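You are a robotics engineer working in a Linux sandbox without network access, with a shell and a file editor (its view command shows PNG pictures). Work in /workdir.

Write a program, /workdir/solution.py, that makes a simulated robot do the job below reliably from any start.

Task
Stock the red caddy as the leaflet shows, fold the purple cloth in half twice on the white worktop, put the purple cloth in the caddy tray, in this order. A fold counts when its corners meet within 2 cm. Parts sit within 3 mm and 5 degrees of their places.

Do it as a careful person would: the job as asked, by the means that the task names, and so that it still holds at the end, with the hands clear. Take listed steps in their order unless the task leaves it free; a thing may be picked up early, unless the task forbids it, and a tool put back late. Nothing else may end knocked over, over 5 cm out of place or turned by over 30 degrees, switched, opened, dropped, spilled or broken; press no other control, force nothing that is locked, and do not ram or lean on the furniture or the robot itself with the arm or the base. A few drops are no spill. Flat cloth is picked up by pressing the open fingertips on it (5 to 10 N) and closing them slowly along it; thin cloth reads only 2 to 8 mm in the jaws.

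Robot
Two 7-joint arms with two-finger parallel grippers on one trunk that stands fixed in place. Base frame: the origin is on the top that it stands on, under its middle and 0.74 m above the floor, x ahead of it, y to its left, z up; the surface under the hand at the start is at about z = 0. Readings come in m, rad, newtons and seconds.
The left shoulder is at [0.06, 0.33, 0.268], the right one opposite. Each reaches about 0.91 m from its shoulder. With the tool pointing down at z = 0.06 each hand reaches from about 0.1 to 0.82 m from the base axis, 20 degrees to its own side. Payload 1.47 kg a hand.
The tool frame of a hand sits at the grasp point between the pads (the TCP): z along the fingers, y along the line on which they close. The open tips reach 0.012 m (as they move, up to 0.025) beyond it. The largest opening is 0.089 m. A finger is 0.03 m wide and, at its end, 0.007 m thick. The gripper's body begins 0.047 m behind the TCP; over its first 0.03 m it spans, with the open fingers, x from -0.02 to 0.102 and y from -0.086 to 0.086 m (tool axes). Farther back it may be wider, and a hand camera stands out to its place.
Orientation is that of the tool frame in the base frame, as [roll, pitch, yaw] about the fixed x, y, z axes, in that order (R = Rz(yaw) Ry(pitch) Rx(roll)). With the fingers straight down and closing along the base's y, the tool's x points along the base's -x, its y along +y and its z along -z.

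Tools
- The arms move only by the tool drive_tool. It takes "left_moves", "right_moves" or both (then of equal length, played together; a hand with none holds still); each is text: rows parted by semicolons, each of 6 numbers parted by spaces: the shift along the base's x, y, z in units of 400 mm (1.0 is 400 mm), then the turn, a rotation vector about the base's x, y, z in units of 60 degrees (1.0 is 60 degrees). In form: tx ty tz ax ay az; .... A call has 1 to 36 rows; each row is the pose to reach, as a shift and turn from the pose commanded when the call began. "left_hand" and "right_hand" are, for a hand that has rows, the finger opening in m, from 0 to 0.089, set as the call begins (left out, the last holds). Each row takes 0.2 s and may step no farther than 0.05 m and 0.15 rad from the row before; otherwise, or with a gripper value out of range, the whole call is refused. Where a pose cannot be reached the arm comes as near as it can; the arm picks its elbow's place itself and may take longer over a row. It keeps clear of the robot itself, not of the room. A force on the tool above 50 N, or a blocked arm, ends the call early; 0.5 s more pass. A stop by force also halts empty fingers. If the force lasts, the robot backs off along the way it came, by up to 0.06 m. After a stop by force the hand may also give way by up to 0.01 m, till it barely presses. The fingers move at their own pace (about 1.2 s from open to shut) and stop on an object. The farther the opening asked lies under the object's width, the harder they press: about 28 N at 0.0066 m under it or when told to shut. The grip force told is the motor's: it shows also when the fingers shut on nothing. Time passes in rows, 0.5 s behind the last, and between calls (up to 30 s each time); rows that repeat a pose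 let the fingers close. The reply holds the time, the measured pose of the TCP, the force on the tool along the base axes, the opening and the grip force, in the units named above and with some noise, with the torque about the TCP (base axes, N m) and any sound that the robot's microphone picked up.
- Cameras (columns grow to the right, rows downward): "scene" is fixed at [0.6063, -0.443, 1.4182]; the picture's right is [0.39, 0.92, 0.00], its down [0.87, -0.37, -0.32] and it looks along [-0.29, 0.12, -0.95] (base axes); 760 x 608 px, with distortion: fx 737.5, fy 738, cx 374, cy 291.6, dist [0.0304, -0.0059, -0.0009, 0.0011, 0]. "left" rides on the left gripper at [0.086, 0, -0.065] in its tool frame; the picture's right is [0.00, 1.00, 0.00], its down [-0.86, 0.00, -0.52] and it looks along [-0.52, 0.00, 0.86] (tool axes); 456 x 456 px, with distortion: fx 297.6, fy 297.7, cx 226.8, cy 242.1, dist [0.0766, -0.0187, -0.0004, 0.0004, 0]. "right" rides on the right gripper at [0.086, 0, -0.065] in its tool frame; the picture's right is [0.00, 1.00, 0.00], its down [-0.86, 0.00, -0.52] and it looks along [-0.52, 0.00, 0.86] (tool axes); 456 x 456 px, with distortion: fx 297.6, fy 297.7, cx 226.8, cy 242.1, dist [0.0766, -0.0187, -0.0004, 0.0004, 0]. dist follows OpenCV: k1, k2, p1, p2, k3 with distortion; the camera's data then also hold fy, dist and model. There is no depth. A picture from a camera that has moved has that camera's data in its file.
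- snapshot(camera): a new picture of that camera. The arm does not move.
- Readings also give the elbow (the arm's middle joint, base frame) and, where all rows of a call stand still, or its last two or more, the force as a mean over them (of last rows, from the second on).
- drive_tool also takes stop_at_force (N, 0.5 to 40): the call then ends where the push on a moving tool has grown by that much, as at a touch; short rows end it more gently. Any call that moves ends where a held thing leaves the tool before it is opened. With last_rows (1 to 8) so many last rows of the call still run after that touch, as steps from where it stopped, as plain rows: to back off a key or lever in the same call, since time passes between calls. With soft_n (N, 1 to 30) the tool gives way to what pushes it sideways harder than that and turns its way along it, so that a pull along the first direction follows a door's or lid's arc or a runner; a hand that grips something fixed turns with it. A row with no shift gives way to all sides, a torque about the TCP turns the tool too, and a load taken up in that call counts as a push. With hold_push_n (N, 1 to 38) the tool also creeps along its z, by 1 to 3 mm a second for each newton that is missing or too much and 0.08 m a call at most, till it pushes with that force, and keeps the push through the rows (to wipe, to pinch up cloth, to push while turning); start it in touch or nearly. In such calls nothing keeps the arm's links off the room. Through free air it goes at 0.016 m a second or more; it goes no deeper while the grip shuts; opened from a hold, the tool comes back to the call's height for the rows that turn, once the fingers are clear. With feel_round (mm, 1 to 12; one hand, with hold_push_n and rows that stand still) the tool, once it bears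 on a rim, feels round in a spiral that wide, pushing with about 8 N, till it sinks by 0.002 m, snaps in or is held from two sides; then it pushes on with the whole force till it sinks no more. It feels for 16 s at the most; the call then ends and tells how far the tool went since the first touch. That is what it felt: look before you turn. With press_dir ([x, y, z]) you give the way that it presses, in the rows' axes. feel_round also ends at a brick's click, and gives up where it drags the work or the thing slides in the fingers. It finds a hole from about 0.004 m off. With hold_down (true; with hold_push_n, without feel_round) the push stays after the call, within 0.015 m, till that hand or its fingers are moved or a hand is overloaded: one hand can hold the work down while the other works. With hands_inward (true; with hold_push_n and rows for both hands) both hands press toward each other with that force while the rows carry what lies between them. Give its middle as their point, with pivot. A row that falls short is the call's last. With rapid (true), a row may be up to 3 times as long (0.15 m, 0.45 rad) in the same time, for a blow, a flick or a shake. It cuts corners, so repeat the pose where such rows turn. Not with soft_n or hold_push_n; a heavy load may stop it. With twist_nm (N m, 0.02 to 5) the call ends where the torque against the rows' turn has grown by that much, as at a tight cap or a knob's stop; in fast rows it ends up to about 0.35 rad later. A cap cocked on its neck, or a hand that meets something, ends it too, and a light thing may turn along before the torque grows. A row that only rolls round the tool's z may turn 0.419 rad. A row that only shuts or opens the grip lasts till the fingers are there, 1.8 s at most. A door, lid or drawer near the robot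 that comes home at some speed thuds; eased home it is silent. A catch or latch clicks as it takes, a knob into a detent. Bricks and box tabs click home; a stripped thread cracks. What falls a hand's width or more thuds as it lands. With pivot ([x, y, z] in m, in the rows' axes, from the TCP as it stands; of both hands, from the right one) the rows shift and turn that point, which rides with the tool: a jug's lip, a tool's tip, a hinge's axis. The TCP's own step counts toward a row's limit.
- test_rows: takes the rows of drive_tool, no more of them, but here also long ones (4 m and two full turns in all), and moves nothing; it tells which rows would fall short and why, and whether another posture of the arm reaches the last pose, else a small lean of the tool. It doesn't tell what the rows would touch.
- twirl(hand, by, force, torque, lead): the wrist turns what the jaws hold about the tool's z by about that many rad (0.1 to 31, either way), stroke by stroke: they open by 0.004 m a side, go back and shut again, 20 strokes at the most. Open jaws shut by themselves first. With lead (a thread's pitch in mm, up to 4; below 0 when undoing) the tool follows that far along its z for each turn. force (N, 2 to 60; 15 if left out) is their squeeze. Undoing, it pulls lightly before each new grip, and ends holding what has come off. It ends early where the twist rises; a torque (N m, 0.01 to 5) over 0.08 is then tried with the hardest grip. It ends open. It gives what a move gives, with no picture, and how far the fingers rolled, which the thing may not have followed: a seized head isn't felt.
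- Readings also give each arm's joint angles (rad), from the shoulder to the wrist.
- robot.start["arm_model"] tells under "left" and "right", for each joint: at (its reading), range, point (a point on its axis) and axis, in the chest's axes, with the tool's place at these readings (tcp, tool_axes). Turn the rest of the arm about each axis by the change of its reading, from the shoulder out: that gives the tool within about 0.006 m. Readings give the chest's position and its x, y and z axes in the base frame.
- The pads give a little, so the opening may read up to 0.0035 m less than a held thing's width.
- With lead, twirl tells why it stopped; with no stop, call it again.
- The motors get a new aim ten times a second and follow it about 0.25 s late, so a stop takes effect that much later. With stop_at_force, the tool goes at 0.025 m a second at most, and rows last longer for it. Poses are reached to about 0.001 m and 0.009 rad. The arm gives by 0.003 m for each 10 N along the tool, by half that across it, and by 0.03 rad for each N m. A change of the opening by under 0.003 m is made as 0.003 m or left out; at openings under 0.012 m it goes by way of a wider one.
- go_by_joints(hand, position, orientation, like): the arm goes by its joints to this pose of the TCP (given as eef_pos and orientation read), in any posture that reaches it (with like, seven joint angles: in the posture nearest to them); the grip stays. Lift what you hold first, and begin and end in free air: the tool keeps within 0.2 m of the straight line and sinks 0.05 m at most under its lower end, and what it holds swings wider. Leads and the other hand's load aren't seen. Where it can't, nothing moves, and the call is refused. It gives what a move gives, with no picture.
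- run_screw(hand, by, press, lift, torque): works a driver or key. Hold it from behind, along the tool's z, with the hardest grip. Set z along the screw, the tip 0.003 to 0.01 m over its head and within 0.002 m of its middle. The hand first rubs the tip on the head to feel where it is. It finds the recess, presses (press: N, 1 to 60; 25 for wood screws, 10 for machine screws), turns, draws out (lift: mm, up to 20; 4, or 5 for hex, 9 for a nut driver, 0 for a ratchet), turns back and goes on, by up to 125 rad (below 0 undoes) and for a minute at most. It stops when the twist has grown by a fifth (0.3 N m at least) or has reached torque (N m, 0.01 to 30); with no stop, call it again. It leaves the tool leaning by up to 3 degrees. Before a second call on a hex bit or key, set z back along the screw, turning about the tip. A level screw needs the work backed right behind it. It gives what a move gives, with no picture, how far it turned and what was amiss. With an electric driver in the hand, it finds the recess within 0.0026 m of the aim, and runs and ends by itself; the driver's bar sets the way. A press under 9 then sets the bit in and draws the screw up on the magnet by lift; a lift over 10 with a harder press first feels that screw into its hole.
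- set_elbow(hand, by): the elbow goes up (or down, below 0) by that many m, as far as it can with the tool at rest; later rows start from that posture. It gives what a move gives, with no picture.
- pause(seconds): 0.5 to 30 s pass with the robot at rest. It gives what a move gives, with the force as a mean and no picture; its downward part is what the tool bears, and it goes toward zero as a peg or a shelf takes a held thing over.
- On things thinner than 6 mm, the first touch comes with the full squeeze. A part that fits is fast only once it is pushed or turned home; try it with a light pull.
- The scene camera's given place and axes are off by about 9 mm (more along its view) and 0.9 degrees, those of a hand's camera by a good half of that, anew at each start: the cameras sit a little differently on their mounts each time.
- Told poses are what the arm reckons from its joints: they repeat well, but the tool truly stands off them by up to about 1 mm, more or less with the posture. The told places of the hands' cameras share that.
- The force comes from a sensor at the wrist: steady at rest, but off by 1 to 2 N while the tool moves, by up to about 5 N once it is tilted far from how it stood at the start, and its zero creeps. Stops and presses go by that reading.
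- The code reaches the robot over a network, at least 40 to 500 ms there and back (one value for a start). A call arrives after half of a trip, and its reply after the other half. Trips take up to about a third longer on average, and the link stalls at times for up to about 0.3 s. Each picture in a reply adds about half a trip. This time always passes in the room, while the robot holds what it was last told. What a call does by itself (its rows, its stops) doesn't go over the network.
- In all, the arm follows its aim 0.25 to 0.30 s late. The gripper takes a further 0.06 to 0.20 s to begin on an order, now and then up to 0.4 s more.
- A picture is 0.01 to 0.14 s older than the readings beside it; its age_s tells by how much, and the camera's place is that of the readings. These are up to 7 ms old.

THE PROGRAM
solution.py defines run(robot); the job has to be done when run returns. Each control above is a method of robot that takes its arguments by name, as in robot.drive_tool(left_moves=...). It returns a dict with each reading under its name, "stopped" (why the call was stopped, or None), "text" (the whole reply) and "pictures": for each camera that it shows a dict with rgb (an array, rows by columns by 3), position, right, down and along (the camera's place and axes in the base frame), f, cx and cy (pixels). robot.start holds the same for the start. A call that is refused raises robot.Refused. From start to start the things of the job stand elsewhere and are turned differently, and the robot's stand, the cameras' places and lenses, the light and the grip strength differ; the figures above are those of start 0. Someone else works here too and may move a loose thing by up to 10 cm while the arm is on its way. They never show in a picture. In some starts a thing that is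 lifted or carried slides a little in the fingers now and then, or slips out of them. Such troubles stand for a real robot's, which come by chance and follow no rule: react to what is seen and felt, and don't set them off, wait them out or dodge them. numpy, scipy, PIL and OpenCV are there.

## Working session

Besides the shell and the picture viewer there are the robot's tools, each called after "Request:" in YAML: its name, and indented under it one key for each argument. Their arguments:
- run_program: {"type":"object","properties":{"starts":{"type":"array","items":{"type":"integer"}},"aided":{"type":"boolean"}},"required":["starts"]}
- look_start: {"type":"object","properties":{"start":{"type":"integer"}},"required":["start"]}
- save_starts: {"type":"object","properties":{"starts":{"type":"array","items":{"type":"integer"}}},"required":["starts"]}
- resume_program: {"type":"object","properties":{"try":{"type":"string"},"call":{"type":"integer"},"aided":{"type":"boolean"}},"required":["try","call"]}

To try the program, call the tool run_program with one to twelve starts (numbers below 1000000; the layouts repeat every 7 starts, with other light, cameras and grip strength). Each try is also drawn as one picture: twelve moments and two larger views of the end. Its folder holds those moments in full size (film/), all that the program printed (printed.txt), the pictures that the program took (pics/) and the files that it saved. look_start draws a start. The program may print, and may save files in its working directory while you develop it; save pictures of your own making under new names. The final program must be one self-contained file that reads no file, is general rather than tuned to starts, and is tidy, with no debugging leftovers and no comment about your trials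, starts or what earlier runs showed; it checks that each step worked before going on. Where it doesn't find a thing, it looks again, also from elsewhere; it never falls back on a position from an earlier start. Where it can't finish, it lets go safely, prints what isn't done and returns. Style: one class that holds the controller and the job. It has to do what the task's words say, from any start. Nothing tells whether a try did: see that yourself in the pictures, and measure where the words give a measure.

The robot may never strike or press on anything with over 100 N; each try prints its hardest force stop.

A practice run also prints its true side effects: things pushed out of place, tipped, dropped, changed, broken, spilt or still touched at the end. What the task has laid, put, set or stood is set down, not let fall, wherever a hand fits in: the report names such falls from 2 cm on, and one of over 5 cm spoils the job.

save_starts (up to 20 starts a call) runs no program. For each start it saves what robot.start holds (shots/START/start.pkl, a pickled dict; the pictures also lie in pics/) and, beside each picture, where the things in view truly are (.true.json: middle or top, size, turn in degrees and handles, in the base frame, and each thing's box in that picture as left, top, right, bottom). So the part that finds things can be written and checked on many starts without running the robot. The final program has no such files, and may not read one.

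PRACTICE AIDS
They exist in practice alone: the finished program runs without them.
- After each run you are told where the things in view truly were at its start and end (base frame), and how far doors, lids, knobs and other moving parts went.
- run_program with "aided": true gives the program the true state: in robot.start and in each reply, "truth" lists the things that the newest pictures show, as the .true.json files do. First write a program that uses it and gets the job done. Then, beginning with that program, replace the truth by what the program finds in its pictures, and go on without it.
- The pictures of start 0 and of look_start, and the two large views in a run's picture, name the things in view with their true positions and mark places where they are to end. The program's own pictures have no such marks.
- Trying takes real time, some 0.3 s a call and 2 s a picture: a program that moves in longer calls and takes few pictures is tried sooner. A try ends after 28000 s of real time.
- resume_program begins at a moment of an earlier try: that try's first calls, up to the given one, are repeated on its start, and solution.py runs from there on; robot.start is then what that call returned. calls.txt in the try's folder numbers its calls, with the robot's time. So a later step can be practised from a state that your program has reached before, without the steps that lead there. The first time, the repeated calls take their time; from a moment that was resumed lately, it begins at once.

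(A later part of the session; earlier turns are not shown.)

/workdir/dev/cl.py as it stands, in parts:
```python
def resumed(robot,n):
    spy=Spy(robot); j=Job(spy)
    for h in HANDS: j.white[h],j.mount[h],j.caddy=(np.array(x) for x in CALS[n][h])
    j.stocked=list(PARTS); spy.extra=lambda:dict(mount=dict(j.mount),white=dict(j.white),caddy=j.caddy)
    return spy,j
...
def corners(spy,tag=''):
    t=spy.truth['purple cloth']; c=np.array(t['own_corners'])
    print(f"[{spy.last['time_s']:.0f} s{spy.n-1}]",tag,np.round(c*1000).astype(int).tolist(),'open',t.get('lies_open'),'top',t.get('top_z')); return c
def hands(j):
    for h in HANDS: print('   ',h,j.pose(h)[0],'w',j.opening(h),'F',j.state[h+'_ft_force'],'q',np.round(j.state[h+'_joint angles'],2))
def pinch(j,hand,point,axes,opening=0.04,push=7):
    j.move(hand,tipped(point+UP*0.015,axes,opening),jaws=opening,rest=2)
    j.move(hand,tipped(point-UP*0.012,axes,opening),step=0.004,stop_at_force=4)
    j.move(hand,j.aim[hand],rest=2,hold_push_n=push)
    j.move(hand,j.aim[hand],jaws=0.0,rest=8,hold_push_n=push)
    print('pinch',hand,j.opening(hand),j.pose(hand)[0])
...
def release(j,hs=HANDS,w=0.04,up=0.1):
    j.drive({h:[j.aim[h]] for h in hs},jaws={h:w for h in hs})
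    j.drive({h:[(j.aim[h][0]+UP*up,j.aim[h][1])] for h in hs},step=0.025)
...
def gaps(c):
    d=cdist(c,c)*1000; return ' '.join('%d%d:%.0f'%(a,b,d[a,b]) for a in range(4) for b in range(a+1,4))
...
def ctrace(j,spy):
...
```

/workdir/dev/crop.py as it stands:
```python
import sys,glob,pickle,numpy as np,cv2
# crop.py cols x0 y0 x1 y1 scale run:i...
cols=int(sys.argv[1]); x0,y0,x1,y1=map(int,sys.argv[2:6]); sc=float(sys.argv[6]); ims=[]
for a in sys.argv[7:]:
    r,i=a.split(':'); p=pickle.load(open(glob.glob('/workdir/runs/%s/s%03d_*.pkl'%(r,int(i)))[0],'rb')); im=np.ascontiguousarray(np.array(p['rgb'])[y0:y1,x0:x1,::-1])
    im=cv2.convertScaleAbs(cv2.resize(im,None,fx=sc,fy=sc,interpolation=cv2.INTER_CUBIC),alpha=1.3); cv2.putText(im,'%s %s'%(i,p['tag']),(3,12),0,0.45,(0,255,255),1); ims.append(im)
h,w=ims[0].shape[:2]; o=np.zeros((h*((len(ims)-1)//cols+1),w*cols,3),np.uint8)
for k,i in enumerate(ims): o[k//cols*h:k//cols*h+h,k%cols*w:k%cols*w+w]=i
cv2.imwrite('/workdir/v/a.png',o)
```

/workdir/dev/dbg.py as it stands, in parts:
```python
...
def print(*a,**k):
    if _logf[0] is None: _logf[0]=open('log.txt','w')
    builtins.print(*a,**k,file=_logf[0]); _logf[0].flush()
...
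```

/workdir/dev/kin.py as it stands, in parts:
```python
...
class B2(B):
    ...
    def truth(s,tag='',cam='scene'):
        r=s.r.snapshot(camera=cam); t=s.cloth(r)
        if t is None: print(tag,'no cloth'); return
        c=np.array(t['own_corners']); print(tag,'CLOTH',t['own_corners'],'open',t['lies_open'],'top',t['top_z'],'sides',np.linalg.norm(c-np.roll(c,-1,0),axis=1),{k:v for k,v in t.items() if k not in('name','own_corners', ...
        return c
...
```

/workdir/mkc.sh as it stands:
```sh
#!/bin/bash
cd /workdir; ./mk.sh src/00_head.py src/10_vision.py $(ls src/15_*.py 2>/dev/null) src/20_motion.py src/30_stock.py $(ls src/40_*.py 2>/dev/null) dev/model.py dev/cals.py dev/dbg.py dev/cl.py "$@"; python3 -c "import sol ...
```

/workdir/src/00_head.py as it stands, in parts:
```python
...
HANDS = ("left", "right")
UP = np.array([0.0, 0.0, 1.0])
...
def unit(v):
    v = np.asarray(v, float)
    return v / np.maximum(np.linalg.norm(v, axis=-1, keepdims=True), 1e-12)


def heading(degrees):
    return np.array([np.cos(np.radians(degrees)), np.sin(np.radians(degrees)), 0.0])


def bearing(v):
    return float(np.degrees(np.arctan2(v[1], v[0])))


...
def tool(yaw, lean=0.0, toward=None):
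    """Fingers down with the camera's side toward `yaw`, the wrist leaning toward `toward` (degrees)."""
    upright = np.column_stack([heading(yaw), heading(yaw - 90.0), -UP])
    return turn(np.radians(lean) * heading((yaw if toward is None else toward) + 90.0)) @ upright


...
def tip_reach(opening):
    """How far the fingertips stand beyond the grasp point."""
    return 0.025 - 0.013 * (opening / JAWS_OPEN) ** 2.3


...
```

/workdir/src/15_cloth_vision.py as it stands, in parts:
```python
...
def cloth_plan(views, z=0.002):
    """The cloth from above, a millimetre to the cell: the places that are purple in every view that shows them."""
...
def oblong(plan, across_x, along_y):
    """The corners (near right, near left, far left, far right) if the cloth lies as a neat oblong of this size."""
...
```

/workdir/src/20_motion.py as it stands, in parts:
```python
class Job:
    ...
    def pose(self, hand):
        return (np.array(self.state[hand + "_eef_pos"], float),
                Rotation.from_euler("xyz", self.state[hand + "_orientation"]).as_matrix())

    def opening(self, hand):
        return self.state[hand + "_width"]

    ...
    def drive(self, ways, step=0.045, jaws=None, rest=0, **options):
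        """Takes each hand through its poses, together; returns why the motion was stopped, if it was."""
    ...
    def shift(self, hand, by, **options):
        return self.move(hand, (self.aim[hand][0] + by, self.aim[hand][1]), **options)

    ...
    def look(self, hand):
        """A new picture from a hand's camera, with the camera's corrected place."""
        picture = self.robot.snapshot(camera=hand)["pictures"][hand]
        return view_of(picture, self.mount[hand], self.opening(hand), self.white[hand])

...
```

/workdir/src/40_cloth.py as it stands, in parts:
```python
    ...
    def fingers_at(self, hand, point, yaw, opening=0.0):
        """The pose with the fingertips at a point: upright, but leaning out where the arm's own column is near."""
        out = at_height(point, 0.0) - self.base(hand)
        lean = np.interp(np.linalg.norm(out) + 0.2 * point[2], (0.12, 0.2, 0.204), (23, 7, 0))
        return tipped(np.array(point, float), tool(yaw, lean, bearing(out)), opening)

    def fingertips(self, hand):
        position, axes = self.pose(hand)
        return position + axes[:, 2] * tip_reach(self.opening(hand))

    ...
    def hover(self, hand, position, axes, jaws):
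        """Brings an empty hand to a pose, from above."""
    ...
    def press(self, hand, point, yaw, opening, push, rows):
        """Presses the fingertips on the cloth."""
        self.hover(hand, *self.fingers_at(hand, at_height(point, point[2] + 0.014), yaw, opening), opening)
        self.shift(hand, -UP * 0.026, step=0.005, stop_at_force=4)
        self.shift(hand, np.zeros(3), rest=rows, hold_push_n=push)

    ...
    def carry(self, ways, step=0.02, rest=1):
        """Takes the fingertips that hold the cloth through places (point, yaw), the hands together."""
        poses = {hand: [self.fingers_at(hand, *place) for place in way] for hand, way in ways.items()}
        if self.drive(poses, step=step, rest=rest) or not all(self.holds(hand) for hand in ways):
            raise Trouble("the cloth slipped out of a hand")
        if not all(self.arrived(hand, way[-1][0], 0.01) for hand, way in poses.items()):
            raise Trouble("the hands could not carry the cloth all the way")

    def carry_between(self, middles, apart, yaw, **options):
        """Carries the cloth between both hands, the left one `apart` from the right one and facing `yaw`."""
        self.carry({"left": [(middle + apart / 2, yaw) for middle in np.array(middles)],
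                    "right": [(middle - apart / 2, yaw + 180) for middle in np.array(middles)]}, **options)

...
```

View /workdir/v/a.png

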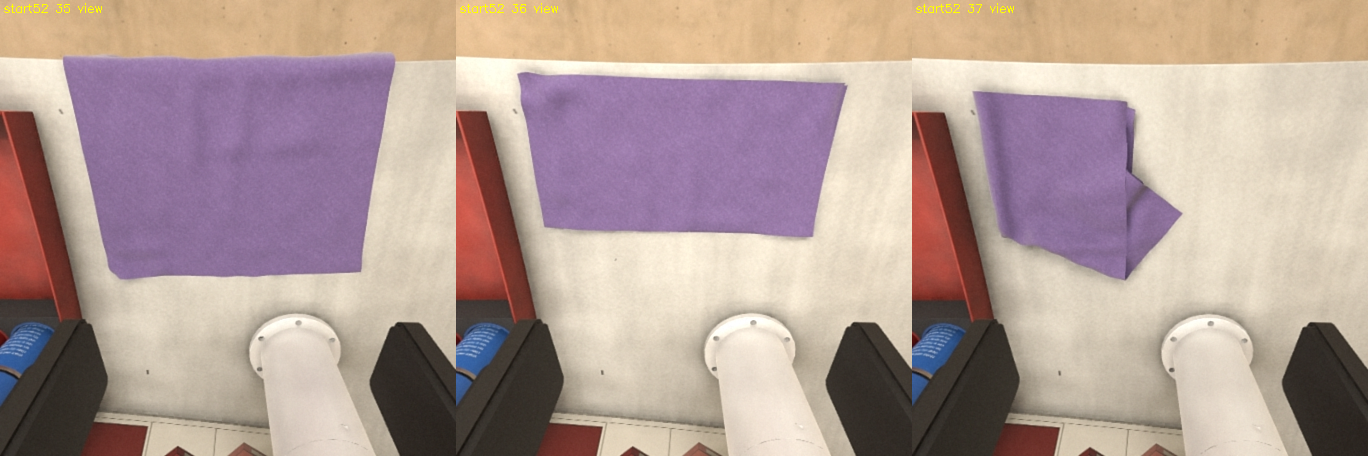

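```bash
cd /workdir; cat > dev/c14.py <<'E'
def shots(j,spy,tag,hs=HANDS):
    for h in hs: spy.tag=tag; spy.snapshot(camera=h)
    c=corners(spy,tag); print('    w',[j.opening(h) for h in HANDS],'F',[j.state[h+'_ft_force'] for h in HANDS])
def run(robot):
    spy,j=resumed(robot,52); spy.limit=600
    ctrace(j,spy)
    plan=cloth_plan([j.look('right')]); c=oblong(plan,(0.148,0.168),(0.3,0.325)); print(c)
    bias = 0.005 * unit(c[0] - c[1]); left,right=c[2:].mean(0)+bias,c[:2].mean(0)+bias
    way = unit(left - right)
    grips = {"left": (left - 0.013 * way, bearing(way)), "right": (right + 0.013 * way, bearing(-way))}
    j.pinch('right',*grips['right']); shots(j,spy,'R pinched',['right'])
    j.press('left',*grips['left'],0.04,7,2); shots(j,spy,'L pressed',['left'])
    j.shift('left', np.zeros(3), jaws=0.0, rest=5, hold_push_n=7); shots(j,spy,'L pinched',['left'])
    for up in (0.015,0.03,0.05,0.075):
        j.carry({h:[(j.fingertips(h)+UP*up,grips[h][1])] for h in HANDS},0.018,rest=1); shots(j,spy,'up %g'%up)
E
./mkc.sh dev/c14.py
```

```text
(no output)
```

Request:
resume_program:
  try: "043_start52"
  call: 203
  aided: true

```text
start 52: the program ran to its end; ended at 442 s after 28 calls; force stops 0; side effects: wiping cloth is still touched; picture: runs/044_start52/film.png
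truly, at the start (base frame, m): cleaner can middle [0.204, -0.557, 0.067], turned 148.0 degrees; dye can middle [0.107, -0.674, 0.067], turned 88.0 degrees; developer can middle [0.173, -0.39, 0.067], turned 120.0 degrees; pocket lamp middle [0.205, -0.682, 0.052], turned 96.0 degrees; marking crayon middle [0.367, -0.449, 0.043], turned 64.0 degrees; purple cloth middle [0.227, -0.266, 0.019], its own corners [[0.198, -0.319, 0.001], [0.143, -0.22, 0.001], [0.334, -0.243, 0.001], [0.223, -0.389, 0.002]], 28% lying open; white worktop top [0.044, -0.24, 0.0], turned 90.0 degrees; caddy tray top [0.255, 0.095, 0.004], turned 90.0 degrees; red caddy middle [0.217, 0.095, 0.021], turned 90.0 degrees; clipboard middle [-0.148, -0.73, 0.009], turned 94.0 degrees
truly, at the end (base frame, m): cleaner can middle [0.107, -0.003, 0.071], turned -137.0 degrees; dye can middle [0.108, 0.057, 0.071], turned -106.0 degrees; developer can middle [0.107, 0.157, 0.071], turned -151.0 degrees; pocket lamp middle [0.108, 0.108, 0.056], turned -113.0 degrees; marking crayon middle [0.107, 0.204, 0.047], turned 5.0 degrees; purple cloth middle [0.301, -0.236, 0.096], its own corners [[0.341, -0.263, 0.001], [0.336, -0.243, 0.001], [0.366, -0.234, 0.015], [0.368, -0.243, 0.024]], 8% lying open; white worktop top [0.044, -0.24, 0.0], turned 90.0 degrees; caddy tray top [0.255, 0.095, 0.004], turned 90.0 degrees; red caddy middle [0.217, 0.095, 0.021], turned 90.0 degrees; leaflet middle [-0.182, -0.207, 0.133], turned 82.0 degrees
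```

```bash
cd /workdir; cat runs/044_*/log.txt | cut -c1-150; python3 dev/crop.py 4 78 100 378 400 1.2 044_start52:{1,2,3,4,6,8,10,5,7,9,11}
```

```text
[[ 0.2382 -0.3876  0.    ]
 [ 0.2425 -0.0737  0.    ]
 [ 0.4002 -0.0786  0.    ]
 [ 0.3956 -0.3909  0.    ]]
     pinch right [ 0.2533 -0.236   0.    ] yaw 178 0.04 w 0.008 [ 0.2545 -0.2355  0.0273]
[421 s1] R pinched [[380, -391, 1], [386, -84, 5], [388, -83, 7], [381, -384, 3]] open 0.47 top 0.03
    w [0.0405, 0.008] F [[0.1, 0.2, 0.0], [-0.4, -0.2, 8.8]]
[430 s2] L pressed [[379, -391, 1], [387, -85, 5], [389, -85, 7], [380, -384, 3]] open 0.47 top 0.016
    w [0.0405, 0.0072] F [[-0.3, 0.7, 5.9], [-0.8, 0.8, 4.6]]
[434 s3] L pinched [[390, -380, 1], [401, -98, 4], [404, -100, 6], [392, -370, 2]] open 0.46 top 0.017
    w [0.0101, 0.0072] F [[-0.1, 1.4, 6.1], [-1.0, 0.8, 4.6]]
[435 s5] up 0.015 [[383, -381, 1], [396, -97, 5], [399, -99, 6], [386, -371, 2]] open 0.45 top 0.032
    w [0.0097, 0.004] F [[0.2, 0.3, 0.0], [-0.4, 0.7, -0.3]]
[437 s7] up 0.03 [[377, -371, 1], [389, -105, 5], [392, -107, 6], [380, -361, 3]] open 0.41 top 0.061
    w [0.0097, 0.004] F [[0.1, 0.4, -0.2], [-0.5, 0.5, -0.3]]
[439 s9] up 0.05 [[374, -330, 1], [379, -141, 5], [382, -142, 6], [377, -320, 3]] open 0.29 top 0.111
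    w [0.0097, 0.004] F [[0.1, 0.2, 0.1], [-0.2, 0.9, -0.6]]
[441 s11] up 0.075 [[341, -263, 1], [336, -243, 1], [366, -234, 15], [368, -242, 24]] open 0.07 top 0.186
    w [0.0097, 0.004] F [[0.2, 0.1, 0.0], [-0.1, 0.8, -0.5]]
```

View /workdir/v/a.png

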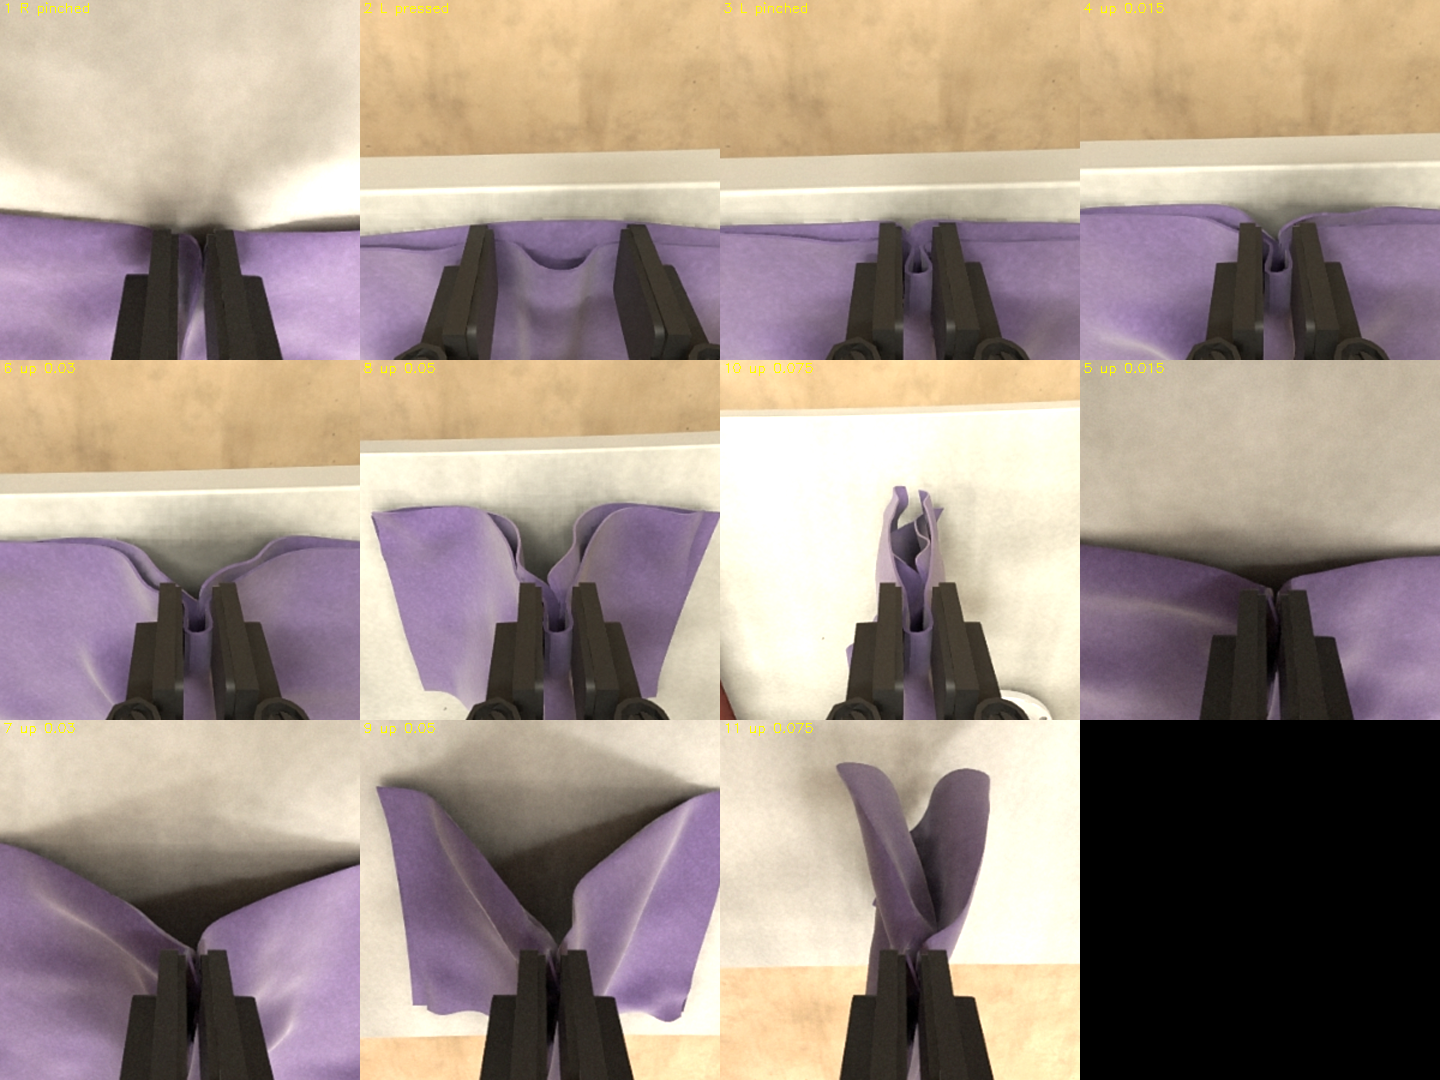

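```bash
cd /workdir; cat >> dev/cl.py <<'E'
def shots(j,spy,tag,hs=HANDS):
    for h in hs: spy.tag=tag; spy.snapshot(camera=h)
    c=corners(spy,tag); print('    w',[j.opening(h) for h in HANDS],gaps(c))
E
cat > dev/c14.py <<'E'
BIAS=0.0
def run(robot):
    spy,j=resumed(robot,52); spy.limit=600
    ctrace(j,spy)
    plan=cloth_plan([j.look('right')]); c=oblong(plan,(0.148,0.168),(0.3,0.325))
    bias = BIAS * unit(c[0] - c[1]); left,right=c[2:].mean(0)+bias,c[:2].mean(0)+bias
    way = unit(left - right)
    grips = {"left": (left - 0.013 * way, bearing(way)), "right": (right + 0.013 * way, bearing(-way))}
    j.hover('right',*j.fingers_at('right',grips['right'][0]+UP*0.03,grips['right'][1],0.04),0.04)
    j.pinch('left',*grips['left']); shots(j,spy,'L pinched')
    j.pinch('right',*grips['right']); shots(j,spy,'R pinched')
    j.carry({h:[(j.fingertips(h)+UP*0.17,grips[h][1])] for h in HANDS},0.018,rest=2); shots(j,spy,'up')
    span=np.linalg.norm(j.fingertips("left") - j.fingertips("right"))
    j.carry_between([(0.316, -0.28, 0.165)], heading(0) * span, 0, rest=4); shots(j,spy,'over',['left'])
    j.carry_between([(0.316, -0.245, 0.125), (0.313, -0.19, 0.075), (0.31, -0.125, 0.025), (0.308, -0.085, 0.008)],
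                           heading(0) * span, 0, step=0.01, rest=2); shots(j,spy,'laid')
    j.release(HANDS, 0.03); shots(j,spy,'released',['left'])
E
./mkc.sh dev/c14.py
```

```text
(no output)
```

Request:
resume_program:
  try: "043_start52"
  call: 203
  aided: true

```text
start 52: the program ran to its end; ended at 453 s after 29 calls; force stops 0; side effects: none; picture: runs/045_start52/film.png
truly, at the start (base frame, m): cleaner can middle [0.204, -0.557, 0.067], turned 148.0 degrees; dye can middle [0.107, -0.674, 0.067], turned 88.0 degrees; developer can middle [0.173, -0.39, 0.067], turned 120.0 degrees; pocket lamp middle [0.205, -0.682, 0.052], turned 96.0 degrees; marking crayon middle [0.367, -0.449, 0.043], turned 64.0 degrees; purple cloth middle [0.227, -0.266, 0.019], its own corners [[0.198, -0.319, 0.001], [0.143, -0.22, 0.001], [0.334, -0.243, 0.001], [0.223, -0.389, 0.002]], 28% lying open; white worktop top [0.044, -0.24, 0.0], turned 90.0 degrees; caddy tray top [0.255, 0.095, 0.004], turned 90.0 degrees; red caddy middle [0.217, 0.095, 0.021], turned 90.0 degrees; clipboard middle [-0.148, -0.73, 0.009], turned 94.0 degrees
truly, at the end (base frame, m): cleaner can middle [0.107, -0.003, 0.071], turned -137.0 degrees; dye can middle [0.108, 0.057, 0.071], turned -106.0 degrees; developer can middle [0.107, 0.157, 0.071], turned -151.0 degrees; pocket lamp middle [0.108, 0.108, 0.056], turned -113.0 degrees; marking crayon middle [0.107, 0.204, 0.047], turned 5.0 degrees; purple cloth middle [0.313, -0.149, 0.004], its own corners [[0.388, -0.231, 0.004], [0.385, -0.223, 0.001], [0.391, -0.214, 0.001], [0.387, -0.229, 0.006]], 25% lying open; white worktop top [0.044, -0.24, 0.0], turned 90.0 degrees; caddy tray top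 [0.255, 0.095, 0.004], turned 90.0 degrees; red caddy middle [0.217, 0.095, 0.021], turned 90.0 degrees; leaflet middle [-0.182, -0.207, 0.133], turned 82.0 degrees
```

```bash
cd /workdir; cat runs/045_*/log.txt | cut -c1-150; python3 dev/crop.py 5 58 60 398 400 0.9 045_start52:{1,3,5,7,8,2,4,6,9,10}
```

```text
     pinch left [ 0.3848 -0.2344  0.    ] yaw -2 0.04 w 0.0047 [ 0.386  -0.2361  0.0276]
[426 s2] L pinched [[404, -382, 1], [412, -96, 4], [414, -95, 6], [406, -378, 2]] open 0.48 top 0.017
    w [0.0047, 0.0405] 01:286 02:287 03:5 12:3 13:282 23:283
     pinch right [ 0.2534 -0.231   0.    ] yaw 178 0.04 w 0.0036 [ 0.2542 -0.2306  0.0264]
[436 s4] R pinched [[393, -382, 1], [403, -97, 5], [405, -95, 7], [395, -378, 2]] open 0.46 top 0.019
    w [0.0047, 0.0036] 01:285 02:287 03:5 12:3 13:281 23:283
[439 s6] up [[402, -244, 25], [397, -233, 29], [399, -233, 31], [403, -244, 30]] open 0.05 top 0.185
    w [0.0047, 0.0036] 01:13 02:13 03:5 12:3 13:13 23:12
[442 s7] over [[396, -289, 17], [392, -278, 21], [394, -278, 24], [398, -289, 21]] open 0.05 top 0.178
    w [0.0047, 0.0036] 01:12 02:13 03:4 12:4 13:13 23:12
[449 s9] laid [[389, -231, 5], [386, -223, 1], [391, -214, 1], [387, -230, 6]] open 0.24 top 0.023
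    w [0.0047, 0.0036] 01:9 02:18 03:2 12:10 13:9 23:17
[453 s10] released [[388, -231, 4], [385, -223, 1], [391, -214, 1], [387, -229, 6]] open 0.25 top 0.018
    w [0.0296, 0.0296] 01:9 02:18 03:3 12:11 13:8 23:16
```

View /workdir/v/a.png

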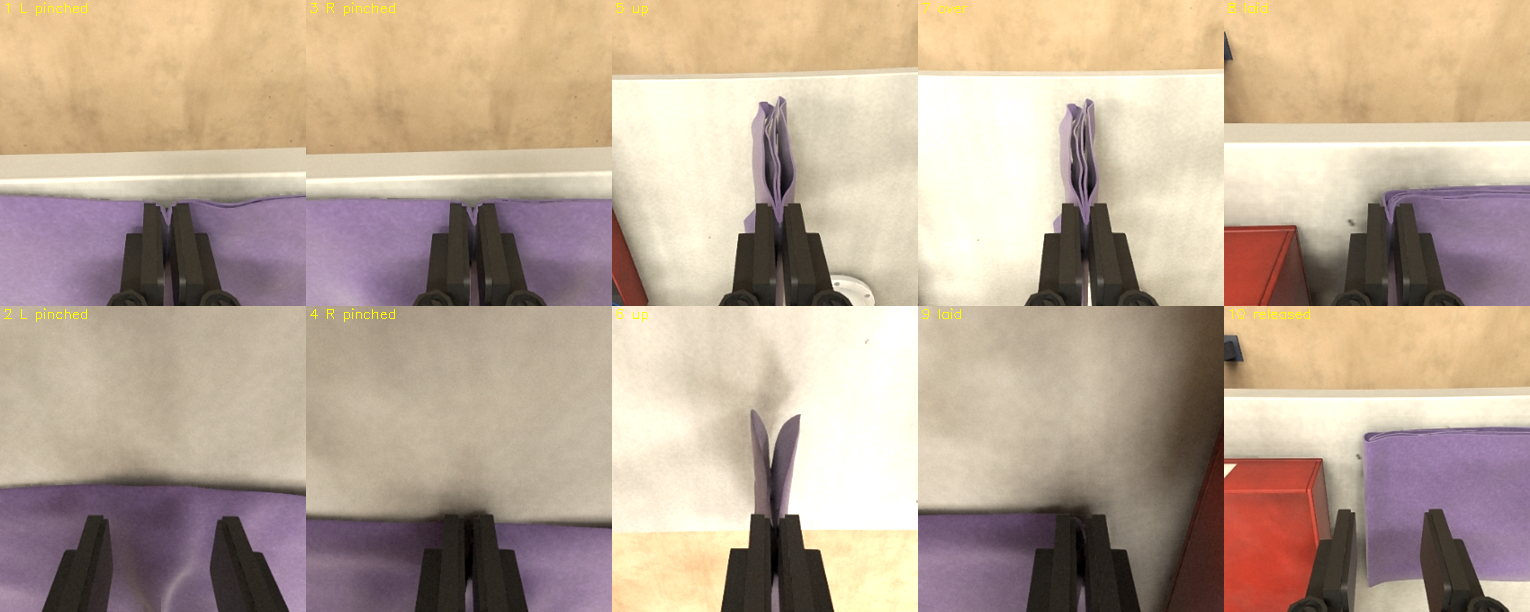

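```bash
cd /workdir; grep -n . runs/045_start52/calls.txt | tail -32 | tr '\n' ' ' | cut -c1-900; cat > dev/c14.py <<'E'
def tilted(j,pts,span,**k):
    ways={h:[(lambda R:(np.array([x+s*span/2,y,z])-R[:,2]*tip_reach(0.0),R))(tool(yaw,l,90)) for x,y,z,l in pts] for h,s,yaw in(('left',1,0),('right',-1,180))}
    r=j.drive(ways,**k); print('   drive',r,[np.round(j.pose(h)[0]-ways[h][-1][0],4) for h in HANDS])
def run(robot):
    spy,j=resumed(robot,52); spy.limit=600
    ctrace(j,spy)
    span=np.linalg.norm(j.fingertips("left") - j.fingertips("right"))
    tilted(j,[(0.316,-0.28,0.165,10),(0.316,-0.345,0.165,30)],span,step=0.02,rest=4); shots(j,spy,'over',['left'])
    tilted(j,[(0.316,-0.31,0.125,40),(0.313,-0.255,0.075,44)],span,step=0.01,rest=2); shots(j,spy,'half',['left'])
    tilted(j,[(0.31,-0.2,0.028,44),(0.308,-0.17,0.013,44)],span,step=0.01,rest=2); shots(j,spy,'laid'); hands(j)
    j.drive({h:[j.aim[h]] for h in HANDS},jaws=dict.fromkeys(HANDS,0.016)); shots(j,spy,'open',['left'])
    j.drive({h:[(j.aim[h][0]-0.04*j.aim[h][1][:,2],j.aim[h][1]),(j.aim[h][0]-0.04*j.aim[h][1][:,2]+UP*0.05,j.aim[h][1])] for h in HANDS},step=0.02); shots(j,spy,'released',['left'])
E
./mkc.sh dev/c14.py
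```

```text
201:201 404.8 s drive_tool 202:202 406.7 s go_by_joints 203:203 406.9 s snapshot 204:204 407.1 s snapshot 205:205 408.1 s drive_tool 206:206 412.4 s go_by_joints 207:207 415.2 s drive_tool 208:208 416.1 s drive_tool 209:209 418.3 s go_by_joints 210:210 420.3 s drive_tool 211:211 421.9 s drive_tool 212:212 423.2 s drive_tool 213:213 426.3 s drive_tool 214:214 426.5 s snapshot 215:215 426.7 s snapshot 216:216 428.3 s drive_tool 217:217 429.8 s drive_tool 218:218 431.6 s drive_tool 219:219 435.5 s drive_tool 220:220 435.6 s snapshot 221:221 435.8 s snapshot 222:222 439.1 s drive_tool 223:223 439.3 s snapshot 224:224 439.5 s snapshot 225:225 441.7 s drive_tool 226:226 441.8 s snapshot 227:227 448.6 s drive_tool 228:228 448.7 s snapshot 229:229 449.0 s snapshot 230:230 451.3 s drive_tool 231:231 452.8 s drive_tool 232:232 453.0 s snapshot 
```

Request:
resume_program:
  try: "045_start52"
  call: 222
  aided: true

```text
start 52: the program ran to its end; ended at 451 s after 11 calls; force stops 0; side effects: none; picture: runs/046_start52/film.png
truly, at the start (base frame, m): cleaner can middle [0.204, -0.557, 0.067], turned 148.0 degrees; dye can middle [0.107, -0.674, 0.067], turned 88.0 degrees; developer can middle [0.173, -0.39, 0.067], turned 120.0 degrees; pocket lamp middle [0.205, -0.682, 0.052], turned 96.0 degrees; marking crayon middle [0.367, -0.449, 0.043], turned 64.0 degrees; purple cloth middle [0.227, -0.266, 0.019], its own corners [[0.198, -0.319, 0.001], [0.143, -0.22, 0.001], [0.334, -0.243, 0.001], [0.223, -0.389, 0.002]], 28% lying open; white worktop top [0.044, -0.24, 0.0], turned 90.0 degrees; caddy tray top [0.255, 0.095, 0.004], turned 90.0 degrees; red caddy middle [0.217, 0.095, 0.021], turned 90.0 degrees; clipboard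 middle [-0.148, -0.73, 0.009], turned 94.0 degrees
truly, at the end (base frame, m): cleaner can middle [0.107, -0.003, 0.071], turned -137.0 degrees; dye can middle [0.108, 0.057, 0.071], turned -106.0 degrees; developer can middle [0.107, 0.157, 0.071], turned -151.0 degrees; pocket lamp middle [0.108, 0.108, 0.056], turned -113.0 degrees; marking crayon middle [0.107, 0.204, 0.047], turned 5.0 degrees; purple cloth middle [0.317, -0.281, 0.007], its own corners [[0.39, -0.344, 0.004], [0.388, -0.331, 0.001], [0.391, -0.319, 0.001], [0.386, -0.357, 0.001]], 21% lying open; white worktop top [0.044, -0.24, 0.0], turned 90.0 degrees; caddy tray top [0.255, 0.095, 0.004], turned 90.0 degrees; red caddy middle [0.217, 0.095, 0.021], turned 90.0 degrees; leaflet middle [-0.182, -0.207, 0.133], turned 82.0 degrees
```

```bash
cd /workdir; cat runs/046_*/log.txt | cut -c1-150; python3 dev/crop.py 3 28 30 428 430 1.0 046_start52:{0,1,2,3,4,5}
```

```text
   drive None [array([ 0.0002, -0.0003, -0.0005]), array([ 0.0003, -0.    ,  0.0003])]
[442 s0] over [[392, -356, 16], [389, -349, 19], [392, -348, 21], [396, -356, 24]] open 0.06 top 0.177
    w [0.0044, 0.0036] 01:8 02:9 03:9 12:4 13:11 23:9
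  [445.2] over drive_tool left [ 0.3821 -0.2711  0.1231] w 0.0044 F [-0.2, 1.1, -0.4] q [0.37 0.71 0.74 1.89 0.06 0.1  0.78]  stopped in row 11 (left 
  [445.2] over drive_tool right [ 0.2483 -0.2716  0.1242] w 0.0036 F [0.2, 0.7, -0.2] q [ 0.43 -0.4   0.42  2.8  -0.35  1.27 -2.16]  stopped in row 11
   drive stopped in row 11 (left hand): the arm was blocked (arm near the other arm); the commanded pose is now the measured one [array([ 0.0024, -0.0
[445 s1] half [[389, -345, 4], [388, -333, 1], [392, -320, 2], [394, -346, 1]] open 0.15 top 0.116
    w [0.0044, 0.0036] 01:12 02:25 03:6 12:14 13:14 23:26
  [447.1] half drive_tool left [ 0.3814 -0.2425  0.0987] w 0.0044 F [8.6, 33.4, 54.6] q [ 0.26  0.74  0.8   2.   -0.03  0.02  0.79]  stopped in row 6 
  [447.1] half drive_tool right [ 0.2465 -0.2445  0.0999] w 0.0036 F [0.0, 0.7, -0.3] q [ 0.43 -0.23  0.48  2.74 -0.37  1.22 -2.03]  stopped in row 6 
   drive stopped in row 6 (left hand): the arm was blocked (arm near the other arm); the commanded pose is now the measured one [array([ 0.0067, -0.08
[447 s3] laid [[390, -344, 2], [388, -331, 1], [391, -319, 1], [388, -357, 1]] open 0.17 top 0.092
    w [0.0044, 0.0036] 01:13 02:25 03:13 12:12 13:26 23:38
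    left [ 0.3814 -0.2425  0.0987] w 0.0044 F [8.6, 33.4, 54.6] q [ 0.26  0.74  0.8   2.   -0.03  0.02  0.79]
    right [ 0.2465 -0.2445  0.0999] w 0.0036 F [0.0, 0.7, -0.3] q [ 0.43 -0.23  0.48  2.74 -0.37  1.22 -2.03]
[449 s4] open [[390, -344, 4], [388, -331, 1], [391, -319, 1], [386, -357, 1]] open 0.21 top 0.031
    w [0.0163, 0.0156] 01:13 02:25 03:14 12:12 13:26 23:38
[451 s5] released [[390, -344, 4], [388, -331, 1], [391, -319, 1], [386, -357, 1]] open 0.21 top 0.031
    w [0.0163, 0.0156] 01:13 02:25 03:14 12:12 13:26 23:38
```

View /workdir/v/a.png

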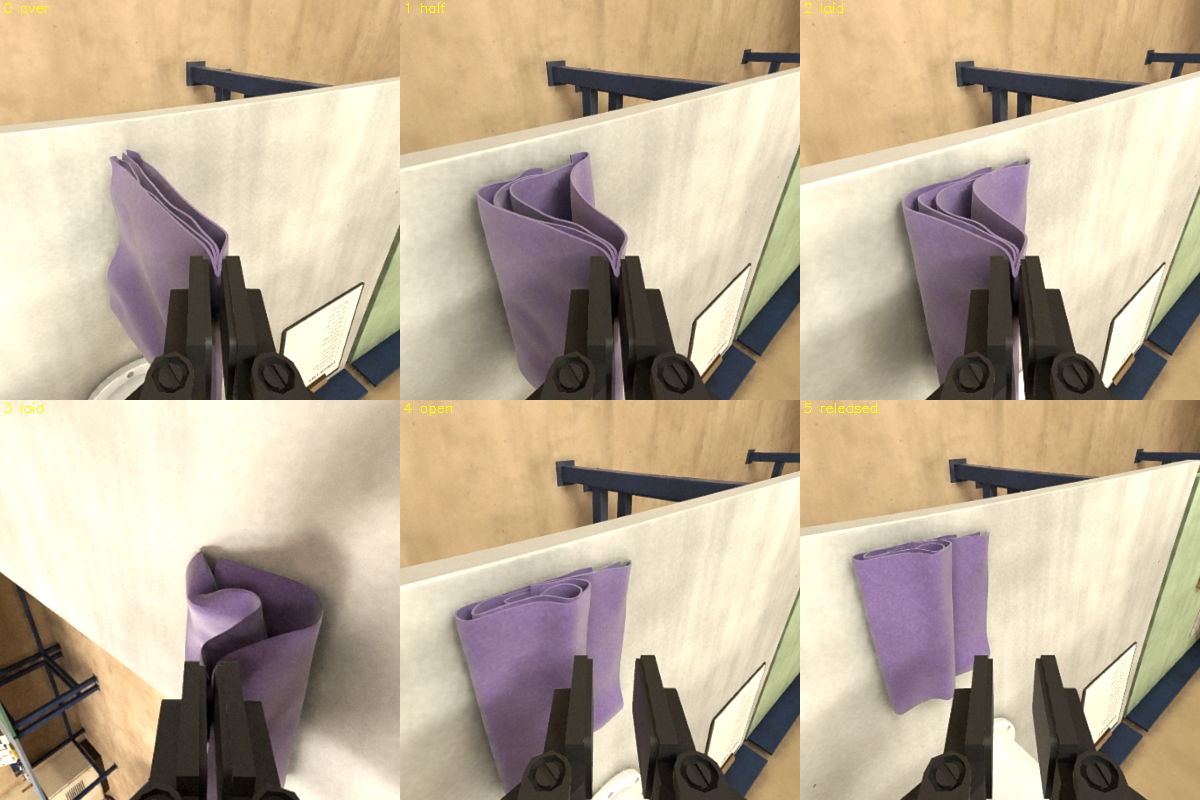

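```bash
cd /workdir; cat >> dev/cl.py <<'E'
def ys(spy,tag):
    spy.snapshot(camera='left'); c=np.array(spy.truth['purple cloth']['own_corners']); print(tag,'y',np.round(c[:,1]*1000).astype(int),'x',np.round(c[:,0]*1000).astype(int),'z',np.round(c[:,2]*1000).astype(int),'max %.0f'%(cdist(c,c).max()*1000))
E
cat > dev/c14.py <<'E'
def run(robot):
    spy,j=resumed(robot,52); spy.limit=600
    span=np.linalg.norm(j.fingertips("left") - j.fingertips("right"))
    go=lambda pts,**k:(j.carry_between([(0.312,y,z) for y,z in pts],heading(0)*span,0,**k),ys(spy,str(pts[-1])))
    for h in (0.08,0.05,0.03):
        go([(-0.28,0.17)],step=0.02,rest=4)
        go([(-0.245,0.125),(-0.19-0.0*h,max(h,0.075))],step=0.012)
        go([(-0.13,h)],step=0.012)
        go([(-0.085,h)],step=0.012)
        go([(-0.08,0.008)],step=0.012)
        if h==0.03: go([(-0.08,0.003),(-0.065,0.003)],step=0.005)
        go([(-0.12,0.1),(-0.2,0.17)],step=0.02)
E
./mkc.sh dev/c14.py
```

```text
(no output)
```

Request:
resume_program:
  try: "045_start52"
  call: 222
  aided: true

```text
start 52: the program ran to its end; ended at 489 s after 38 calls; force stops 0; side effects: wiping cloth is still touched; picture: runs/047_start52/film.png
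truly, at the start (base frame, m): cleaner can middle [0.204, -0.557, 0.067], turned 148.0 degrees; dye can middle [0.107, -0.674, 0.067], turned 88.0 degrees; developer can middle [0.173, -0.39, 0.067], turned 120.0 degrees; pocket lamp middle [0.205, -0.682, 0.052], turned 96.0 degrees; marking crayon middle [0.367, -0.449, 0.043], turned 64.0 degrees; purple cloth middle [0.227, -0.266, 0.019], its own corners [[0.198, -0.319, 0.001], [0.143, -0.22, 0.001], [0.334, -0.243, 0.001], [0.223, -0.389, 0.002]], 28% lying open; white worktop top [0.044, -0.24, 0.0], turned 90.0 degrees; caddy tray top [0.255, 0.095, 0.004], turned 90.0 degrees; red caddy middle [0.217, 0.095, 0.021], turned 90.0 degrees; clipboard middle [-0.148, -0.73, 0.009], turned 94.0 degrees
truly, at the end (base frame, m): cleaner can middle [0.107, -0.003, 0.071], turned -137.0 degrees; dye can middle [0.108, 0.057, 0.071], turned -106.0 degrees; developer can middle [0.107, 0.157, 0.071], turned -151.0 degrees; pocket lamp middle [0.108, 0.108, 0.056], turned -113.0 degrees; marking crayon middle [0.107, 0.204, 0.047], turned 5.0 degrees; purple cloth middle [0.316, -0.204, 0.099], its own corners [[0.388, -0.22, 0.022], [0.388, -0.21, 0.022], [0.389, -0.208, 0.028], [0.393, -0.22, 0.028]], 6% lying open; white worktop top [0.044, -0.24, 0.0], turned 90.0 degrees; caddy tray top [0.255, 0.095, 0.004], turned 90.0 degrees; red caddy middle [0.217, 0.095, 0.021], turned 90.0 degrees; leaflet middle [-0.182, -0.207, 0.133], turned 82.0 degrees
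```

```bash
cd /workdir; cat runs/047_*/log.txt | cut -c1-150; python3 dev/crop.py 4 78 100 378 400 1.2 047_start52:{2,3,4,9,10,15,16,17}
```

```text
(-0.28, 0.17) y [-289 -278 -278 -289] x [390 385 386 391] z [21 25 28 25] max 14
(-0.19, 0.08) y [-272 -261 -251 -281] x [389 384 389 386] z [5 1 1 1] max 30
(-0.13, 0.08) y [-234 -224 -214 -238] x [391 386 390 390] z [3 1 1 1] max 24
(-0.085, 0.08) y [-189 -179 -170 -193] x [392 386 391 390] z [3 1 1 1] max 23
(-0.08, 0.008) y [-188 -178 -170 -192] x [393 386 391 391] z [2 1 1 1] max 22
(-0.2, 0.17) y [-205 -194 -194 -206] x [387 385 388 392] z [22 23 27 26] max 14
(-0.28, 0.17) y [-285 -275 -276 -286] x [388 386 388 392] z [20 23 27 26] max 13
(-0.19, 0.075) y [-270 -262 -249 -275] x [387 385 389 387] z [3 1 1 1] max 26
(-0.13, 0.05) y [-257 -249 -238 -259] x [389 387 391 389] z [3 1 1 4] max 21
(-0.085, 0.05) y [-211 -202 -192 -212] x [390 389 392 390] z [3 1 1 5] max 20
(-0.08, 0.008) y [-211 -202 -192 -211] x [391 389 392 391] z [3 1 1 5] max 19
(-0.2, 0.17) y [-200 -191 -191 -201] x [385 385 387 391] z [20 21 26 27] max 13
(-0.28, 0.17) y [-288 -278 -278 -289] x [386 385 387 391] z [21 22 27 26] max 13
(-0.19, 0.075) y [-275 -268 -252 -281] x [386 384 388 386] z [3 1 1 1] max 29
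(-0.13, 0.03) y [-269 -263 -250 -270] x [388 385 389 389] z [3 1 1 4] max 20
(-0.085, 0.03) y [-223 -217 -206 -223] x [390 388 391 391] z [4 1 1 6] max 18
(-0.08, 0.008) y [-223 -218 -207 -224] x [390 388 391 391] z [4 1 1 6] max 18
(-0.065, 0.003) y [-210 -205 -193 -210] x [393 390 394 393] z [4 1 1 6] max 18
(-0.2, 0.17) y [-201 -191 -191 -202] x [389 388 389 393] z [21 23 28 27] max 13
```

View /workdir/v/a.png

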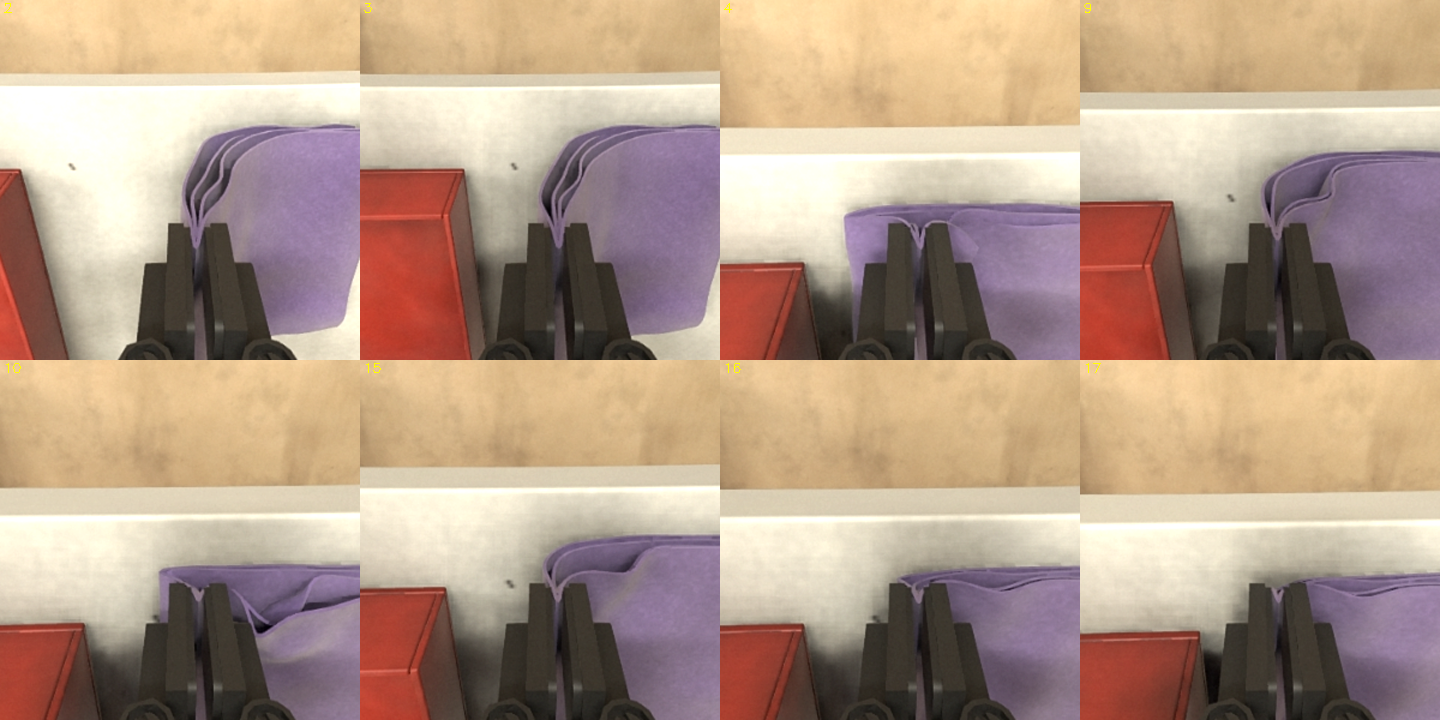

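```bash
cd /workdir; cat > dev/c14.py <<'E'
BIAS=0.0098
def run(robot):
    spy,j=resumed(robot,52); spy.limit=600
    ctrace(j,spy)
    plan=cloth_plan([j.look('right')]); c=oblong(plan,(0.148,0.168),(0.3,0.325))
    bias = BIAS * unit(c[0] - c[1]); left,right=c[2:].mean(0)+bias,c[:2].mean(0)+bias
    way = unit(left - right)
    grips = {"left": (left - 0.013 * way, bearing(way)), "right": (right + 0.013 * way, bearing(-way))}
    j.hover('right',*j.fingers_at('right',grips['right'][0]+UP*0.03,grips['right'][1],0.04),0.04)
    j.pinch('left',*grips['left']); ys(spy,'L pinched')
    j.pinch('right',*grips['right'])
    j.carry({h:[(j.fingertips(h)+UP*0.175,grips[h][1])] for h in HANDS},0.018,rest=2); ys(spy,'up')
    span=np.linalg.norm(j.fingertips("left") - j.fingertips("right"))
    go=lambda pts,**k:(j.carry_between([(0.312,y,z) for y,z in pts],heading(0)*span,0,**k),ys(spy,str(pts[-1])))
    go([(-0.28,0.175)],step=0.02,rest=4)
    go([(-0.245,0.135),(-0.19,0.08)],step=0.012)
    go([(-0.14,0.035)],step=0.012)
    go([(-0.115,0.008)],step=0.012)
    go([(-0.085,0.008)],step=0.012)
    j.release(HANDS, 0.03); ys(spy,'released')
E
./mkc.sh dev/c14.py
```

```text
(no output)
```

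Request:
resume_program:
  try: "043_start52"
  call: 203
  aided: true

```text
start 52: the program ran to its end; ended at 456 s after 30 calls; force stops 0; side effects: none; picture: runs/048_start52/film.png
truly, at the start (base frame, m): cleaner can middle [0.204, -0.557, 0.067], turned 148.0 degrees; dye can middle [0.107, -0.674, 0.067], turned 88.0 degrees; developer can middle [0.173, -0.39, 0.067], turned 120.0 degrees; pocket lamp middle [0.205, -0.682, 0.052], turned 96.0 degrees; marking crayon middle [0.367, -0.449, 0.043], turned 64.0 degrees; purple cloth middle [0.227, -0.266, 0.019], its own corners [[0.198, -0.319, 0.001], [0.143, -0.22, 0.001], [0.334, -0.243, 0.001], [0.223, -0.389, 0.002]], 28% lying open; white worktop top [0.044, -0.24, 0.0], turned 90.0 degrees; caddy tray top [0.255, 0.095, 0.004], turned 90.0 degrees; red caddy middle [0.217, 0.095, 0.021], turned 90.0 degrees; clipboard middle [-0.148, -0.73, 0.009], turned 94.0 degrees
truly, at the end (base frame, m): cleaner can middle [0.107, -0.003, 0.071], turned -137.0 degrees; dye can middle [0.108, 0.057, 0.071], turned -106.0 degrees; developer can middle [0.107, 0.157, 0.071], turned -151.0 degrees; pocket lamp middle [0.108, 0.108, 0.056], turned -113.0 degrees; marking crayon middle [0.107, 0.204, 0.047], turned 5.0 degrees; purple cloth middle [0.293, -0.156, 0.007], its own corners [[0.311, -0.264, 0.014], [0.284, -0.241, 0.003], [0.384, -0.22, 0.003], [0.388, -0.214, 0.005]], 30% lying open; white worktop top [0.044, -0.24, 0.0], turned 90.0 degrees; caddy tray top [0.255, 0.095, 0.004], turned 90.0 degrees; red caddy middle [0.217, 0.095, 0.021], turned 90.0 degrees; leaflet middle [-0.182, -0.207, 0.133], turned 82.0 degrees
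```

```bash
cd /workdir; cat runs/048_*/log.txt | cut -c1-150; python3 dev/crop.py 4 78 100 378 400 1.2 048_start52:{1,2,3,4,5,6,7,8}
```

```text
     pinch left [ 0.3847 -0.2442  0.    ] yaw -2 0.04 w 0.0029 [ 0.3854 -0.2464  0.0276]
L pinched y [-382  -97  -96 -374] x [405 413 415 408] z [1 4 7 2] max 286
     pinch right [ 0.2532 -0.2408  0.    ] yaw 178 0.04 w 0.0029 [ 0.2547 -0.2406  0.0265]
up y [-263 -222 -244 -250] x [336 316 387 397] z [ 1  6 24 47] max 95
(-0.28, 0.175) y [-298 -248 -278 -284] x [322 288 376 388] z [ 1  6 21 44] max 113
(-0.19, 0.08) y [-315 -246 -258 -273] x [326 289 380 393] z [2 1 1 1] max 107
(-0.14, 0.035) y [-308 -246 -257 -264] x [315 289 380 389] z [1 1 3 1] max 102
(-0.115, 0.008) y [-294 -243 -250 -243] x [309 285 383 389] z [8 3 3 4] max 104
(-0.085, 0.008) y [-263 -241 -220 -214] x [309 284 384 388] z [15  3  3  5] max 107
released y [-264 -241 -220 -214] x [311 284 384 388] z [14  3  3  5] max 107
```

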